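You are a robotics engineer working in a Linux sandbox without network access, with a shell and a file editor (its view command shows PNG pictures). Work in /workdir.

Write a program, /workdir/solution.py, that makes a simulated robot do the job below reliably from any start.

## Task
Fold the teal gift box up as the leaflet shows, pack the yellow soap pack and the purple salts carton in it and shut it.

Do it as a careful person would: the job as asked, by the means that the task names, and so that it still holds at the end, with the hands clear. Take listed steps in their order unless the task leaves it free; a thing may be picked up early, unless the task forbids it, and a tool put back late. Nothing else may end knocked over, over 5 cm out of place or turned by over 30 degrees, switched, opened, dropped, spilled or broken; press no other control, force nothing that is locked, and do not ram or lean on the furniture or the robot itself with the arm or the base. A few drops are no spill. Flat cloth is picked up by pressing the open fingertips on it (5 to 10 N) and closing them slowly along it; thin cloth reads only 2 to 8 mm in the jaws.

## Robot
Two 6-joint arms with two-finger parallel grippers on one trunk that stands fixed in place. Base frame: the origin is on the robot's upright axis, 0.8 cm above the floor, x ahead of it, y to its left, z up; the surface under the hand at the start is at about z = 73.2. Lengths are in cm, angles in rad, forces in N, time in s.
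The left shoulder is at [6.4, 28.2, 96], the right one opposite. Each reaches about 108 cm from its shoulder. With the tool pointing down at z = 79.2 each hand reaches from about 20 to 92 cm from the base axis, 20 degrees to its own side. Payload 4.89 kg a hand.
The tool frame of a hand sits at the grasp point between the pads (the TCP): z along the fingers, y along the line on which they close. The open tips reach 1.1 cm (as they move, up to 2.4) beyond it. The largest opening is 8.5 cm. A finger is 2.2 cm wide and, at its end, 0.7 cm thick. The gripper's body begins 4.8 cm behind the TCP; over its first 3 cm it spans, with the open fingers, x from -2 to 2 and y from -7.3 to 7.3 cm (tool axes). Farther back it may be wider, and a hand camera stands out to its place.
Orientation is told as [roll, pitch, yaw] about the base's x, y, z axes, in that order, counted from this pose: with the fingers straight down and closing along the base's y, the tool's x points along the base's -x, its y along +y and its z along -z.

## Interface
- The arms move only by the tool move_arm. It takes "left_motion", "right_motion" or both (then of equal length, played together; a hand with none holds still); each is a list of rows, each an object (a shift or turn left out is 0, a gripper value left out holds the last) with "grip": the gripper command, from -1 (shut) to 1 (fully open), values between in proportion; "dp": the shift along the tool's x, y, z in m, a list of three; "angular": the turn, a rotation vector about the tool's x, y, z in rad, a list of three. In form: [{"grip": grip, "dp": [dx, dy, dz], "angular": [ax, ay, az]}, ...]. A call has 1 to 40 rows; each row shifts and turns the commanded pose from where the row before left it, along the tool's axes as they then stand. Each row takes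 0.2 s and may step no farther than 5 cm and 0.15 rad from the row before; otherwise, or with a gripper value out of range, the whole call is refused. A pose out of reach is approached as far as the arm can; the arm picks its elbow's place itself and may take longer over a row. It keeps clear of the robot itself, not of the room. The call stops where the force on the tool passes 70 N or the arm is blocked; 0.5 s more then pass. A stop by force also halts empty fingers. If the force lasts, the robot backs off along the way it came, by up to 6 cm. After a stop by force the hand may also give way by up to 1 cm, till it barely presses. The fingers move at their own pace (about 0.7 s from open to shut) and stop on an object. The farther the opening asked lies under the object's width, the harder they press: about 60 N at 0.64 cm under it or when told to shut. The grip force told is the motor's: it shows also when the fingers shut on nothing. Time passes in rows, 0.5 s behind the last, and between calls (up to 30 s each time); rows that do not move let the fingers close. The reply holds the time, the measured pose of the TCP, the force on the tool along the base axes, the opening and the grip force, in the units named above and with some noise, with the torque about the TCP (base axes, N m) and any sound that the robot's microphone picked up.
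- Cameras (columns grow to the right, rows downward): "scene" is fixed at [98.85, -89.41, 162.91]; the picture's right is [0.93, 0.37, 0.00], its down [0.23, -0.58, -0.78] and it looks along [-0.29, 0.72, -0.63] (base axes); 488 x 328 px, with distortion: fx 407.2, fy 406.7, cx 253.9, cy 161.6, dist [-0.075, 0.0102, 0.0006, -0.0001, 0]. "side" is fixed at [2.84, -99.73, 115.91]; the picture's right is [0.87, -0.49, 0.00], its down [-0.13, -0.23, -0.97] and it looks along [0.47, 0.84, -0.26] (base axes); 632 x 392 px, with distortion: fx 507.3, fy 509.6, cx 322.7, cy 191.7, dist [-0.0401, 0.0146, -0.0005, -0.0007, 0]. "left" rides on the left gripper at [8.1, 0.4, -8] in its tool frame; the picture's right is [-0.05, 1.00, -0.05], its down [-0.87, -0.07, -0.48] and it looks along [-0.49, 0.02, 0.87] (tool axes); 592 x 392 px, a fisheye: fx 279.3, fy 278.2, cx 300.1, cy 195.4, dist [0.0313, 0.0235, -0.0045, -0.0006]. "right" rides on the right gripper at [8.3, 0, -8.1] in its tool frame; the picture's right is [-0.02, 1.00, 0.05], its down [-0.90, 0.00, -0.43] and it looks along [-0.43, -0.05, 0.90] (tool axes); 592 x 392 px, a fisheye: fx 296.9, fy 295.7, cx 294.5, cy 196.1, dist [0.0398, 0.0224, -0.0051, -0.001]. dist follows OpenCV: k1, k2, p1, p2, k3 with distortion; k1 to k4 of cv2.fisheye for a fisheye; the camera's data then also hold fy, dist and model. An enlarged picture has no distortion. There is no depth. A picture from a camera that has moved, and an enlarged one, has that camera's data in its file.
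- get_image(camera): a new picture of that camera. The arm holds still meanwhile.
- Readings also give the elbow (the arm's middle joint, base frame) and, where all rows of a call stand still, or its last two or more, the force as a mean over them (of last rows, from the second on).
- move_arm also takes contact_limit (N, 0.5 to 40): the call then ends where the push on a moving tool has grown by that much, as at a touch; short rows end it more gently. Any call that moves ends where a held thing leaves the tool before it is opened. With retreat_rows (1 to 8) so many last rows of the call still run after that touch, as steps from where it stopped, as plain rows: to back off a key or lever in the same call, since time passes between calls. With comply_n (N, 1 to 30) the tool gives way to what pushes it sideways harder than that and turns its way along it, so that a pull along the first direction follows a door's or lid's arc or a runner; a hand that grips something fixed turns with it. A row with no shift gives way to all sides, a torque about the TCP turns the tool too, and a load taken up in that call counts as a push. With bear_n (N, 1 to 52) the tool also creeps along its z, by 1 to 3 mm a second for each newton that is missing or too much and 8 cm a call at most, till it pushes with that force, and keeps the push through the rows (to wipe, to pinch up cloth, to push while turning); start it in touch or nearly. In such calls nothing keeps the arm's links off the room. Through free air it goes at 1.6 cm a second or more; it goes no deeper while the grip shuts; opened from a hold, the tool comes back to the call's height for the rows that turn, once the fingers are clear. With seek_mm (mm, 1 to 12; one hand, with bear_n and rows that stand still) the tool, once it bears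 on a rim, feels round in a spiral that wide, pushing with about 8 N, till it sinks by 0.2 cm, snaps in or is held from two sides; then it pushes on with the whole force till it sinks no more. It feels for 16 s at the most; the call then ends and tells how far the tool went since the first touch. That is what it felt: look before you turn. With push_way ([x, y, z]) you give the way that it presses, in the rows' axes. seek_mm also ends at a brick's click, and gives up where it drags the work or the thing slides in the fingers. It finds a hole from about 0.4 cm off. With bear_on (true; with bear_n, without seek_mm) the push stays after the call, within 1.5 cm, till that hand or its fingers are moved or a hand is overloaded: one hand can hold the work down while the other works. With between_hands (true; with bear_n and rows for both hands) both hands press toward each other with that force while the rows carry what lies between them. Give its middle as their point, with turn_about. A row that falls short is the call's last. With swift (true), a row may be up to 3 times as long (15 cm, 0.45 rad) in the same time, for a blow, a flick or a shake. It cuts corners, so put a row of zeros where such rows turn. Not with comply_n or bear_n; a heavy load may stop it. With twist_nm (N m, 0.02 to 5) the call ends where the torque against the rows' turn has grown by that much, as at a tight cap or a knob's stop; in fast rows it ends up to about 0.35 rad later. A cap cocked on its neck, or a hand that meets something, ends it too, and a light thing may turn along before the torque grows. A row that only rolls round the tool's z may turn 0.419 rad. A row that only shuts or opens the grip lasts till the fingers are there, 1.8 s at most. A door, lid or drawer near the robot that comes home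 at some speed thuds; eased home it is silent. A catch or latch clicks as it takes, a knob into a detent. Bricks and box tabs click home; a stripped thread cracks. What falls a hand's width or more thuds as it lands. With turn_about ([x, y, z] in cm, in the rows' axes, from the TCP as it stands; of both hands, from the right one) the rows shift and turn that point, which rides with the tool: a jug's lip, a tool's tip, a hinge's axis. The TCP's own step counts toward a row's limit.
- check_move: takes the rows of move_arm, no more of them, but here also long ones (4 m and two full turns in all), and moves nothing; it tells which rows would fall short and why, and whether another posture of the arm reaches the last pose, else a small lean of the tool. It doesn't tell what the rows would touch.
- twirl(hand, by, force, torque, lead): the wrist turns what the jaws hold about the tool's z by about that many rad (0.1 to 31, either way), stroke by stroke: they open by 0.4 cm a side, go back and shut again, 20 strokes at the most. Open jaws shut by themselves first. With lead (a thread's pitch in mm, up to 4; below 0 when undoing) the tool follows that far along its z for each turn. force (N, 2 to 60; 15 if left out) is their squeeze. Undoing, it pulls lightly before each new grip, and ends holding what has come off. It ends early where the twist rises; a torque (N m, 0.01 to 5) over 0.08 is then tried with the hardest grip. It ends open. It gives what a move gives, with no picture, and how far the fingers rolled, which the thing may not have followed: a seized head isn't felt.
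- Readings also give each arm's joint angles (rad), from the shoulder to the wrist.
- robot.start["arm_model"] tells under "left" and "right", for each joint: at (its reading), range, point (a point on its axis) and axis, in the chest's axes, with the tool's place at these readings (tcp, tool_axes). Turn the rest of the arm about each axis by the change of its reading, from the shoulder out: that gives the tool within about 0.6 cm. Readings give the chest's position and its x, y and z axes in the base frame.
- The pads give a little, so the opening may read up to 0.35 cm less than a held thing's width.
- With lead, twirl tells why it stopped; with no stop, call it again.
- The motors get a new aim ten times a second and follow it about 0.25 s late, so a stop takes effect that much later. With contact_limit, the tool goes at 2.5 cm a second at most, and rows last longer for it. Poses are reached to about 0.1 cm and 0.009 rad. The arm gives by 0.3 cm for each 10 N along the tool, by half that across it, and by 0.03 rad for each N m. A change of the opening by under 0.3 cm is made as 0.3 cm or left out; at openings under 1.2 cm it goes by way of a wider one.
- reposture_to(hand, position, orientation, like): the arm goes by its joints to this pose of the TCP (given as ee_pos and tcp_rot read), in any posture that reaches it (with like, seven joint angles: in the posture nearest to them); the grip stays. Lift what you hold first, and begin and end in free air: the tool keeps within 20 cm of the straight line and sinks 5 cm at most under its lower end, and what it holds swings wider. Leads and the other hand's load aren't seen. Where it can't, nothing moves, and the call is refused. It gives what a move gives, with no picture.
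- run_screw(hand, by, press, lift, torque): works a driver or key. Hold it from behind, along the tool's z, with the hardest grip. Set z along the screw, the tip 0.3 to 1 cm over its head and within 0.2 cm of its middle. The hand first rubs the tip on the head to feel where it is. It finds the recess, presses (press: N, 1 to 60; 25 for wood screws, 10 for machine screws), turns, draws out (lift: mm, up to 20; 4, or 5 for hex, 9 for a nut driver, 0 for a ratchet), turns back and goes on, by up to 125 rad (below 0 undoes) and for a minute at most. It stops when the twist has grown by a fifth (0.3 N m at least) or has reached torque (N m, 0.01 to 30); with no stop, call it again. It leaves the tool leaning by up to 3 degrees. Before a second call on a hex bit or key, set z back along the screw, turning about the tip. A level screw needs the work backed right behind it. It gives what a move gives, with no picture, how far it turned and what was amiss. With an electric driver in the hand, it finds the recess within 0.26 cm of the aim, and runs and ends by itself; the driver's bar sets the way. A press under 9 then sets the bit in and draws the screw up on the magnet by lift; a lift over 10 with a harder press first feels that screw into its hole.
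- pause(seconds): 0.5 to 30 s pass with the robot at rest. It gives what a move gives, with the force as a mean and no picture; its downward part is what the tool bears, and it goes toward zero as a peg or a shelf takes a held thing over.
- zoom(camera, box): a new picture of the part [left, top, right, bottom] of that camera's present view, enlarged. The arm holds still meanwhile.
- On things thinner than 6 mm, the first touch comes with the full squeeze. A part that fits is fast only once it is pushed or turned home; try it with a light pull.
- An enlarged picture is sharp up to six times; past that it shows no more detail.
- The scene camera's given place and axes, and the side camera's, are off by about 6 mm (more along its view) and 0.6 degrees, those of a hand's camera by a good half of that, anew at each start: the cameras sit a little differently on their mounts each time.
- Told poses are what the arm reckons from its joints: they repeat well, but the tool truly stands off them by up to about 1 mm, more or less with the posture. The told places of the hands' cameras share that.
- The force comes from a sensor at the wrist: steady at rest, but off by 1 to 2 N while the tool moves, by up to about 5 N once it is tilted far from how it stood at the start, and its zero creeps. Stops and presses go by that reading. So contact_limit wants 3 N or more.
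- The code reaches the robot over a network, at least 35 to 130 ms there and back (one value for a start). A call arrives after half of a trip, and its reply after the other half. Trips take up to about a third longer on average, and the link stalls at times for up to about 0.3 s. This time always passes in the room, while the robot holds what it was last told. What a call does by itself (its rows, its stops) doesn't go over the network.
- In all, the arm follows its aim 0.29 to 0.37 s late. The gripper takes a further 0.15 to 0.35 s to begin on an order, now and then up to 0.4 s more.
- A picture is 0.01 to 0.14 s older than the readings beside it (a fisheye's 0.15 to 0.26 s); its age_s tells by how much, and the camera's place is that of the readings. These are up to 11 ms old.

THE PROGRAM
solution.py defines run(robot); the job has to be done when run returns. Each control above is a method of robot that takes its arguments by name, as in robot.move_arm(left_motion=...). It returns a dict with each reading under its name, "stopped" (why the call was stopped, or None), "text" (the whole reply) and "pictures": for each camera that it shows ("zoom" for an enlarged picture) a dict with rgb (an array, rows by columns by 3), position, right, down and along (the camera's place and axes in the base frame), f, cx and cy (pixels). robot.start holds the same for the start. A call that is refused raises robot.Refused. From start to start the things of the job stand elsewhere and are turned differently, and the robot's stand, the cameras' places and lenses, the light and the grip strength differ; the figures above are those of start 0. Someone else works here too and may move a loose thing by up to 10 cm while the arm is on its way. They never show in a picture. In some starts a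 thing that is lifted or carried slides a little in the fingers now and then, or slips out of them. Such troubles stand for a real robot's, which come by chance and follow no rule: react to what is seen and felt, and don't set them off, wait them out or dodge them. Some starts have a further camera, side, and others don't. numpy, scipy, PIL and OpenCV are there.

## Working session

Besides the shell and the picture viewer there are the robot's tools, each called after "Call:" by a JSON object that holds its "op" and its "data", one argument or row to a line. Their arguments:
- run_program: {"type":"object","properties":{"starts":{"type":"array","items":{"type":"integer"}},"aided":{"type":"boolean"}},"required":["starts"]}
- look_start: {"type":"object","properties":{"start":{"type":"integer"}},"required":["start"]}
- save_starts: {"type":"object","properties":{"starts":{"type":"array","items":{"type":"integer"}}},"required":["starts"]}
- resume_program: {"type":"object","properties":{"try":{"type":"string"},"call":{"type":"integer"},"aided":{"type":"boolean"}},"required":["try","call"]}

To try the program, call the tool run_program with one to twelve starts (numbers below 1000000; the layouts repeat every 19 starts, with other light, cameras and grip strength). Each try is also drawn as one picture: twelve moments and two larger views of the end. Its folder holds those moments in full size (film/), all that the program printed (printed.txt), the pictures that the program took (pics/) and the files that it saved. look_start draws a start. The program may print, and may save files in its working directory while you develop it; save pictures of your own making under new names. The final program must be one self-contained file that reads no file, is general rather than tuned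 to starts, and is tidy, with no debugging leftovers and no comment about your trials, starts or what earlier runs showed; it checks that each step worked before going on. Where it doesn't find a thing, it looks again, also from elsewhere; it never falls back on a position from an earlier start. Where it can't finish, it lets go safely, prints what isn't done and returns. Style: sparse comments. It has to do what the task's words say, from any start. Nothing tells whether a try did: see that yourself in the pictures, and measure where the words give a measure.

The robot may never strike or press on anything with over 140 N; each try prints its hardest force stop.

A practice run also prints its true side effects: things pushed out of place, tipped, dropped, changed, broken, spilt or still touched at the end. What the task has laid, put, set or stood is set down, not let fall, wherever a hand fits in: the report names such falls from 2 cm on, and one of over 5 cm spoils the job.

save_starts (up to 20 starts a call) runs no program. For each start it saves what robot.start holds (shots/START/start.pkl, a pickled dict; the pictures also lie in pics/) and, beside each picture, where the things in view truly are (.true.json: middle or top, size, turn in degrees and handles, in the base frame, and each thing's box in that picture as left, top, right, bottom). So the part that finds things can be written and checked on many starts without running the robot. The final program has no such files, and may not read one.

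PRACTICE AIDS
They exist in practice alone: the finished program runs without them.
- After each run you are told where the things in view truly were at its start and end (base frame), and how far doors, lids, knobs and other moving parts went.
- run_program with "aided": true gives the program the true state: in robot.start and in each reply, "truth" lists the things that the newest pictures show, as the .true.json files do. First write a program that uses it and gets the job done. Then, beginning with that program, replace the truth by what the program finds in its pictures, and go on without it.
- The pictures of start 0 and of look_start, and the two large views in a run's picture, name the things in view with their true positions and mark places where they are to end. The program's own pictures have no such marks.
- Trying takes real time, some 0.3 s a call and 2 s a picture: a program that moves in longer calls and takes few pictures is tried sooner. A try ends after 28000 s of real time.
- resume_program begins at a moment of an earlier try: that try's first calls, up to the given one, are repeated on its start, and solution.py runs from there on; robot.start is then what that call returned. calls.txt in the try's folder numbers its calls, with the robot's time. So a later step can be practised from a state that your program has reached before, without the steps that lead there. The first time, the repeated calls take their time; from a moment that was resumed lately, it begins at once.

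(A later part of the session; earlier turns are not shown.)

```bash
cd /workdir && ls && grep -E "pick|squeeze|carry|set_down|overhang|pack_|PRINT" runs/052_start{63,71,75}/log.txt | cut -c1-260 | head -150
```

```text
e1.py
ed.py
flt.sh
le.py
lg.sh
lib0.py
loc.py
loc2.py
lsim.py
m.py
mk.sh
mont.py
old
pics
rs.py
runs
shots
solution.py
src
start0
t.py
t2.py
t3.py
tk.txt
tk2.txt
tl.sh
vis.py
vt.py
zm.py
runs/052_start63/log.txt:20 pick t=26 w=7.84/0
runs/052_start63/log.txt:21 pick t=28 w=7.84/0
runs/052_start63/log.txt:22 squeeze t=30 w=5.63/0
runs/052_start63/log.txt:23 squeeze t=32 w=5.57/24
runs/052_start63/log.txt:  == overhang [ 0.12  0.07 -0.  ]
runs/052_start63/log.txt:26 carry t=35 soap=68.5,48.0,76.6,180 w=5.57/24
runs/052_start63/log.txt:27 carry t=36 soap=68.5,48.0,76.5,180 w=5.57/25
runs/052_start63/log.txt:28 set_down t=38 soap=68.5,48.0,75.5,180 w=5.57/25
runs/052_start63/log.txt:29 set_down t=39 soap=68.5,48.0,75.4,180 w=6.27/0
runs/052_start63/log.txt:176 pick t=404 w=7.81/0
runs/052_start63/log.txt:177 pick t=406 w=7.81/0
runs/052_start63/log.txt:178 squeeze t=408 w=5.57/21
runs/052_start63/log.txt:  == overhang [ 0.18 -0.   -0.  ]
runs/052_start63/log.txt:181 carry t=411 soap=68.5,48.0,82.7,180 w=5.57/20
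runs/052_start63/log.txt:182 carry t=416 soap=65.7,2.3,82.8,179 w=5.57/20
runs/052_start63/log.txt:  == overhang [ 0.2 -0.   0. ]
runs/052_start63/log.txt:185 carry t=419 soap=65.5,2.3,76.8,179 w=5.57/20
runs/052_start63/log.txt:186 set_down t=420 soap=65.5,2.3,75.7,179 w=5.57/20
runs/052_start63/log.txt:187 set_down t=422 w=6.27/0
runs/052_start63/log.txt:188 pack_first t=423 w=6.27/0
runs/052_start63/log.txt:205 pick t=452 w=7.33/0
runs/052_start63/log.txt:206 pick t=454 w=7.33/0
runs/052_start63/log.txt:207 squeeze t=455 w=5.12/0
runs/052_start63/log.txt:208 squeeze t=457 salts=82.3,-27.7,75.4,157 w=4.93/11
runs/052_start63/log.txt:  == overhang [ 0. -0. -0.]
runs/052_start63/log.txt:211 carry t=460 salts=82.3,-27.8,82.5,157 w=4.93/11
runs/052_start63/log.txt:212 carry t=464 salts=65.7,1.4,82.5,179 w=4.93/11
runs/052_start63/log.txt:  == overhang [-0.05  0.    0.  ]
runs/052_start63/log.txt:215 carry t=467 salts=65.7,1.3,78.5,179 w=4.93/10
runs/052_start63/log.txt:216 set_down t=468 salts=65.7,1.4,77.7,179 rF=-0,-0,5 w=4.93/11
runs/052_start63/log.txt:217 set_down t=470 w=5.76/0
runs/052_start63/log.txt:218 pack_second t=471 w=5.76/0
runs/052_start63/log.txt:219 squeeze t=474 w=5.12/0 !! heard: crack | stopped in row 2 (right hand): the held thing left the tool; the commanded pose is now the measured one STOP
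runs/052_start63/log.txt:220 squeeze t=475 w=4.74/0
runs/052_start63/log.txt:221 squeeze t=477 salts=65.7,1.3,77.7,179 w=4.61/8
runs/052_start63/log.txt:222 carry t=479 salts=65.7,5.8,78.1,179 w=4.61/8
runs/052_start63/log.txt:223 pack_second t=480 salts=65.7,5.8,76.5,179 w=4.61/8
runs/052_start63/log.txt:224 pack_second t=482 soap=65.4,0.1,75.7,179 salts=65.7,5.8,75.7,179 w=5.44/0
runs/052_start63/log.txt:225 pack_second t=483 w=5.44/0
runs/052_start63/log.txt:PRINT The box is folded, packed and shut.
runs/052_start71/log.txt:20 pick t=26 w=7.64/0
runs/052_start71/log.txt:21 pick t=28 w=7.64/0
runs/052_start71/log.txt:22 squeeze t=30 w=5.42/0
runs/052_start71/log.txt:23 squeeze t=31 w=5.34/21
runs/052_start71/log.txt:  == overhang [ 0.08 -0.04 -0.  ]
runs/052_start71/log.txt:26 carry t=34 soap=71.9,-38.0,76.6,180 w=5.34/20
runs/052_start71/log.txt:27 carry t=35 soap=71.9,-38.0,76.4,180 w=5.34/20
runs/052_start71/log.txt:28 set_down t=37 soap=71.9,-38.0,75.4,180 w=5.34/20 !! stopped in row 4 (right hand): the force on the tool changed by as much as was asked; the commanded pose now lies on the row's line, as far along as the tool got STOP
runs/052_start71/log.txt:29 set_down t=38 w=6.08/0
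runs/052_start71/log.txt:178 pick t=397 w=7.72/0
runs/052_start71/log.txt:179 pick t=398 w=7.72/0
runs/052_start71/log.txt:180 squeeze t=400 w=5.34/22
runs/052_start71/log.txt:  == overhang [ 0.23 -0.    0.  ]
runs/052_start71/log.txt:183 carry t=404 soap=71.9,-38.0,82.7,180 w=5.34/22
runs/052_start71/log.txt:184 carry t=407 soap=59.1,-8.8,82.7,180 w=5.34/22
runs/052_start71/log.txt:  == overhang [ 0.17 -0.    0.  ]
runs/052_start71/log.txt:187 carry t=410 soap=58.9,-8.8,76.7,179 w=5.34/22
runs/052_start71/log.txt:188 set_down t=412 soap=58.9,-8.8,75.7,179 w=5.34/22
runs/052_start71/log.txt:189 set_down t=413 w=6.16/0
runs/052_start71/log.txt:190 pack_first t=414 w=6.16/0
runs/052_start71/log.txt:206 pick t=443 w=7.29/0
runs/052_start71/log.txt:207 pick t=444 w=7.29/0
runs/052_start71/log.txt:208 squeeze t=446 salts=71.3,39.6,75.4,-19 w=5.07/0
runs/052_start71/log.txt:209 squeeze t=447 w=4.76/27
runs/052_start71/log.txt:  == overhang [ 0.16 -0.06 -0.  ]
runs/052_start71/log.txt:212 carry t=449 salts=71.3,39.5,76.4,-19 w=4.76/3 !! stopped in row 1 (left hand): the held thing left the tool; the commanded pose is now the measured one STOP
runs/052_start71/log.txt:PRINT pack the salts: the left hand was stopped (stopped in row 1 (left hand): the held thing left the tool; the commanded pose is now the measured one)
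runs/052_start71/log.txt:231 pick t=475 w=7.25/0
runs/052_start71/log.txt:232 pick t=477 w=7.25/0
runs/052_start71/log.txt:233 squeeze t=478 w=4.76/2
runs/052_start71/log.txt:234 squeeze t=480 w=5.3/2 !! heard: crack
runs/052_start71/log.txt:235 squeeze t=482 w=4.33/16
runs/052_start71/log.txt:  == overhang [ 0.03 -0.01 -0.  ]
runs/052_start71/log.txt:238 carry t=485 salts=71.3,39.5,82.4,-19 w=4.33/17
runs/052_start71/log.txt:239 carry t=487 salts=70.0,34.1,75.4,-17 w=4.02/0 !! stopped in row 6 (left hand): the held thing left the tool; the commanded pose is now the measured one STOP
runs/052_start71/log.txt:PRINT pack the salts: the left hand was stopped (stopped in row 6 (left hand): the held thing left the tool; the commanded pose is now the measured one)
runs/052_start71/log.txt:257 pick t=510 w=7.14/0
runs/052_start71/log.txt:258 pick t=512 w=7.14/0
runs/052_start71/log.txt:259 squeeze t=513 salts=70.0,34.2,75.4,-17 w=4.37/14
runs/052_start71/log.txt:  == overhang [ 0.1  -0.03  0.  ]
runs/052_start71/log.txt:262 carry t=517 salts=69.9,34.2,82.5,-17 w=4.37/14
runs/052_start71/log.txt:263 carry t=521 salts=59.0,-9.9,82.6,-1 w=4.37/14
runs/052_start71/log.txt:  == overhang [ 0.06 -0.   -0.  ]
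runs/052_start71/log.txt:266 carry t=524 salts=59.1,-9.9,78.6,-1 w=4.37/14
runs/052_start71/log.txt:267 set_down t=526 salts=59.1,-9.9,77.7,-1 lF=-1,1,4 w=4.37/15
runs/052_start71/log.txt:268 set_down t=527 w=5.62/0
runs/052_start71/log.txt:269 pack_second t=528 w=5.62/0
runs/052_start71/log.txt:270 squeeze t=530 w=4.33/16
runs/052_start71/log.txt:271 carry t=532 salts=59.1,-5.7,78.1,-1 w=4.33/15
runs/052_start71/log.txt:272 pack_second t=533 salts=59.2,-5.7,76.4,-1 w=4.33/16
runs/052_start71/log.txt:273 pack_second t=535 soap=58.8,-11.3,75.7,179 salts=59.2,-5.7,75.7,-1 w=5.3/0
runs/052_start71/log.txt:274 pack_second t=536 w=5.3/0
runs/052_start71/log.txt:PRINT The box is folded, packed and shut.
runs/052_start75/log.txt:20 pick t=26 w=7.3/0
runs/052_start75/log.txt:21 pick t=28 w=7.3/0
runs/052_start75/log.txt:22 squeeze t=29 w=5.09/0
runs/052_start75/log.txt:23 squeeze t=31 w=4.99/6
runs/052_start75/log.txt:  == overhang [-0.   -0.03  0.  ]
runs/052_start75/log.txt:26 carry t=36 salts=51.3,46.0,76.4,-180 w=4.99/6
runs/052_start75/log.txt:27 carry t=37 salts=51.3,46.0,76.2,-180 w=4.99/6
runs/052_start75/log.txt:28 set_down t=39 salts=51.3,46.0,75.2,-180 w=4.99/6 !! stopped in row 4 (left hand): the force on the tool changed by as much as was asked; the commanded pose now lies on the row's line, as far along as the tool got STOP
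runs/052_start75/log.txt:29 set_down t=40 w=5.76/0
runs/052_start75/log.txt:178 pick t=393 w=7.2/0
runs/052_start75/log.txt:179 pick t=394 w=7.2/0
runs/052_start75/log.txt:180 squeeze t=396 soap=48.8,-29.3,75.2,-82 w=4.99/0
runs/052_start75/log.txt:181 squeeze t=397 w=4.99/18
runs/052_start75/log.txt:  == overhang [-0.    0.01  0.  ]
runs/052_start75/log.txt:184 carry t=401 soap=48.9,-29.4,82.4,-82 w=4.99/19
runs/052_start75/log.txt:185 carry t=405 soap=49.7,15.2,82.4,1 w=4.99/19
runs/052_start75/log.txt:  == overhang [-0.04 -0.   -0.  ]
runs/052_start75/log.txt:188 carry t=408 soap=49.8,15.1,76.6,1 w=4.99/18
runs/052_start75/log.txt:189 set_down t=410 soap=49.8,15.1,75.5,1 rF=1,-2,4 w=4.99/18
runs/052_start75/log.txt:190 set_down t=411 w=5.73/0
runs/052_start75/log.txt:191 pack_first t=413 w=5.73/0
runs/052_start75/log.txt:208 pick t=441 w=7.23/0
runs/052_start75/log.txt:209 pick t=443 w=7.23/0
runs/052_start75/log.txt:210 squeeze t=445 w=4.96/10
runs/052_start75/log.txt:  == overhang [0.18 0.   0.  ]
runs/052_start75/log.txt:213 carry t=448 salts=51.4,46.0,75.2,180 w=4.8/0 !! stopped in row 5 (left hand): the held thing left the tool; the commanded pose is now the measured one STOP
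runs/052_start75/log.txt:PRINT pack the salts: the left hand was stopped (stopped in row 5 (left hand): the held thing left the tool; the commanded pose is now the measured one)
runs/052_start75/log.txt:231 pick t=474 w=7.23/0
runs/052_start75/log.txt:232 pick t=475 w=7.23/0
runs/052_start75/log.txt:233 squeeze t=477 salts=51.4,45.9,75.2,180 w=4.96/10
runs/052_start75/log.txt:  == overhang [ 0.13 -0.    0.  ]
runs/052_start75/log.txt:236 carry t=480 salts=51.4,45.9,82.4,180 w=4.96/10
runs/052_start75/log.txt:237 carry t=483 salts=49.6,16.0,82.3,-179 w=4.96/11
runs/052_start75/log.txt:  == overhang [ 0.01  0.   -0.  ]
runs/052_start75/log.txt:240 carry t=486 salts=49.6,16.0,78.4,-179 w=4.96/10
runs/052_start75/log.txt:241 set_down t=488 salts=49.7,16.0,77.4,-179 w=4.96/10 !! stopped in row 4 (left hand): the force on the tool changed by as much as was asked; the commanded pose now lies on the row's line, as far along as the tool got STOP
runs/052_start75/log.txt:242 set_down t=489 w=5.73/0
runs/052_start75/log.txt:243 pack_second t=490 w=5.73/0
runs/052_start75/log.txt:244 squeeze t=492 w=4.96/11
runs/052_start75/log.txt:245 carry t=493 salts=49.7,12.2,77.7,-179 w=4.96/10
runs/052_start75/log.txt:246 pack_second t=495 salts=49.8,12.2,76.1,-179 w=4.96/10
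runs/052_start75/log.txt:247 pack_second t=496 salts=49.7,12.2,75.5,-179 w=5.44/0
runs/052_start75/log.txt:248 pack_second t=498 w=5.44/0
runs/052_start75/log.txt:PRINT The box is folded, packed and shut.
```

```bash
cd /workdir && cat src/d_pack.py
```

```text
class Packer:
    """Takes the packs up and sets them down, on the table or side by side in the box."""

    def __init__(self, folder, eyes):
        self.hands, self.arms, self.box, self.eyes = folder, folder.arms, folder.box, eyes
        self.grips = {}

    @staticmethod
    def grip_pose(top, camera, pack, depth=PACK_HEIGHT - 0.35):
        """Jaws across a pack whose top is at `top`, their tips `depth` under it."""
        return top + UP * (tip_reach(pack.size[1]) - depth), tool(camera)

    def squeeze(self, hand, pack):
        """Closes by small steps, so that the pack is held no harder than it needs, and no narrower than before."""
        for opening in self.grips.get(pack.name, pack.size[1]) - vec(0, 0.31, 0.62):
            self.arms.move(hand, [self.arms.aim[hand]] * 2, opening)
            if self.arms.reply[hand + '_grip_force'] > GRIP_FORCES[pack.name]:
                if self.arms.opening(hand) > pack.size[1] + 0.5:
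                    break
                self.grips[pack.name] = opening
                return
        raise Failed('the %s is not squarely in the jaws' % pack.name)

    def overhang(self, hand, pack):
        """How far the middle of the held pack stands off the jaws' middle."""
        p, rot = self.arms.pose(hand)
        top = p - self.grip_pose(0, 0, pack)[0]
        view, = self.eyes.take(hand)
        readings = (read_label(view, top + rot[:, 0] * off, bearing(rot[:, 0])) for off in range(-2, 3))
        contrast, seen = max(readings, key=lambda reading: reading[0])
        return rot[:, 0] * ((seen.top - top) @ rot[:, 0]) if contrast > 0.05 else rot[:, 0] * 9

    def pick(self, hand, pack):
        """Looks at the pack from close above and grips it. Returns it as seen there."""
        for _ in range(3):
            aim = self.grip_pose(pack.top, 180 + wrap(pack.yaw, 180), pack)
            self.hands.travel({hand: aim}, {hand: MAX_OPENING}, height=9)
            seen = find_packs(self.eyes.take(hand), pack.top[2]).get(pack.name)
            if seen is None:
                break
            moved, turned = np.linalg.norm(seen.top - pack.top), wrap(seen.yaw - pack.yaw, 180)
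            if moved < 2.5 and abs(turned) < 15:
                p, rot = self.grip_pose(seen.top, 180 + wrap(pack.yaw, 180) + turned, seen)
                self.hands.stroke(hand, [self.hands.above((p, rot), 8), (p + UP * 2.5, rot)], seen.size[1] + 2.2, step=2)
                if not self.arms.move(hand, [(p, rot)], step=0.5, contact_limit=8):
                    raise Failed('the fingers met something beside the %s' % pack.name)
                self.squeeze(hand, seen)
                if np.linalg.norm(self.overhang(hand, seen)) > 1.3:
                    raise Failed('the %s was not gripped by its middle' % pack.name)
                return seen
            pack = seen
        raise Failed('the %s is not where it was' % pack.name)

    def carry(self, hand, path):
        self.hands.stroke(hand, path, step=2.5, loaded=True)
        if self.arms.reply[hand + '_grip_force'] < 2:
            raise Failed('a pack slipped out of the %s hand' % hand)

    def set_down(self, hand, pack, pose):
        p, rot = pose
        self.carry(hand, [(p + UP * 1.0, rot, 1.2)])
        self.arms.move(hand, [(p - UP * 0.15, rot)], step=0.35, contact_limit=6)
        self.arms.set_opening(hand, pack.size[1] + 0.7)

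    def set_aside(self, hand, pack, place):
        pack = self.pick(hand, pack)
        pack.top[:2], pack.yaw = place[:2], 0
        p, rot = self.grip_pose(pack.top, 180, pack)
        self.carry(hand, [self.arms.shifted(hand, UP * 1.2) + (0.6,), (p + UP * 1.2, rot)])
        self.set_down(hand, pack, (p, rot))
        self.hands.stroke(hand, [self.hands.raised(hand, 10)], MAX_OPENING, step=2)

    def in_box(self, pack, v, foot, *depth):
        return self.grip_pose(self.box.to_base(vec(0, v, foot + PACK_HEIGHT)), bearing(-self.box.axes[:, 0]), pack, *depth)

    def lift_in(self, hand, pack, v, foot):
        p, rot = self.in_box(pack, v, foot)
        self.carry(hand, [self.hands.raised(hand, 7.2) + (1.5,)])
        self.carry(hand, [self.hands.above((p, rot), 7.2)])
        overhang = self.overhang(hand, pack)
        self.set_down(hand, pack, (p - overhang * (np.linalg.norm(overhang) < 3), rot))

    def push_forward(self, pack):
        """Slides a pack on the box's floor to the front wall, to make room behind it."""
        def pusher(v, z):
            return hands.at(vec(np.clip(u, -2, 2), v, z), tool(270), vec(PAD_HALF, 0, tip_reach(4)))

        hands, u = self.hands, self.box.to_box(pack.top)[0]
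        behind, end = min(self.box.to_box(pack.outline())[:, 1].max() + 0.7, 4.5), PACK_FRONT + pack.size[1]
        held = hands.hold_pose(hands.back, 0, LID_START + 5)
        hands.travel({hands.front: pusher(behind, 1.2), hands.back: held}, {hands.front: 4, hands.back: 0})
        hands.hold(hands.back, held, 10)
        hands.stroke(hands.front, [pusher(behind, 3.2) + (2,), pusher(behind, 1.2), pusher(end, 1.2) + (0.6,), pusher(end, 1.2),
                                   pusher(end + 0.5, 1.2), pusher(end + 0.5, 8) + (3,)])

    def pack_first(self, hand, pack):
        self.lift_in(hand, self.pick(hand, pack), -0.2, CARD)
        self.hands.stroke(hand, [self.hands.raised(hand, 8)], step=2)

    def pack_second(self, hand, pack, first):
        """There is no room for a finger between the packs, so this one is taken anew by its very top."""
        pack, stacked = self.pick(hand, pack), CARD + PACK_HEIGHT
        self.lift_in(hand, pack, -1.2, stacked)
        self.hands.stroke(hand, [self.in_box(pack, -1.2, stacked, 0.55)])
        self.squeeze(hand, pack)
        v = self.box.to_box(first.outline())[:, 1].max() + 0.3 + pack.size[1] / 2
        self.carry(hand, [self.in_box(pack, -1.2, stacked + 0.4, 0.55), self.in_box(pack, v, stacked + 0.4, 0.55) + (1,)])
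        self.hands.stroke(hand, [self.in_box(pack, v, CARD + 0.6, 0.55)], step=0.4)
        self.arms.set_opening(hand, pack.size[1] + 0.4)
        self.hands.stroke(hand, [self.hands.raised(hand, 8)], step=2)
```

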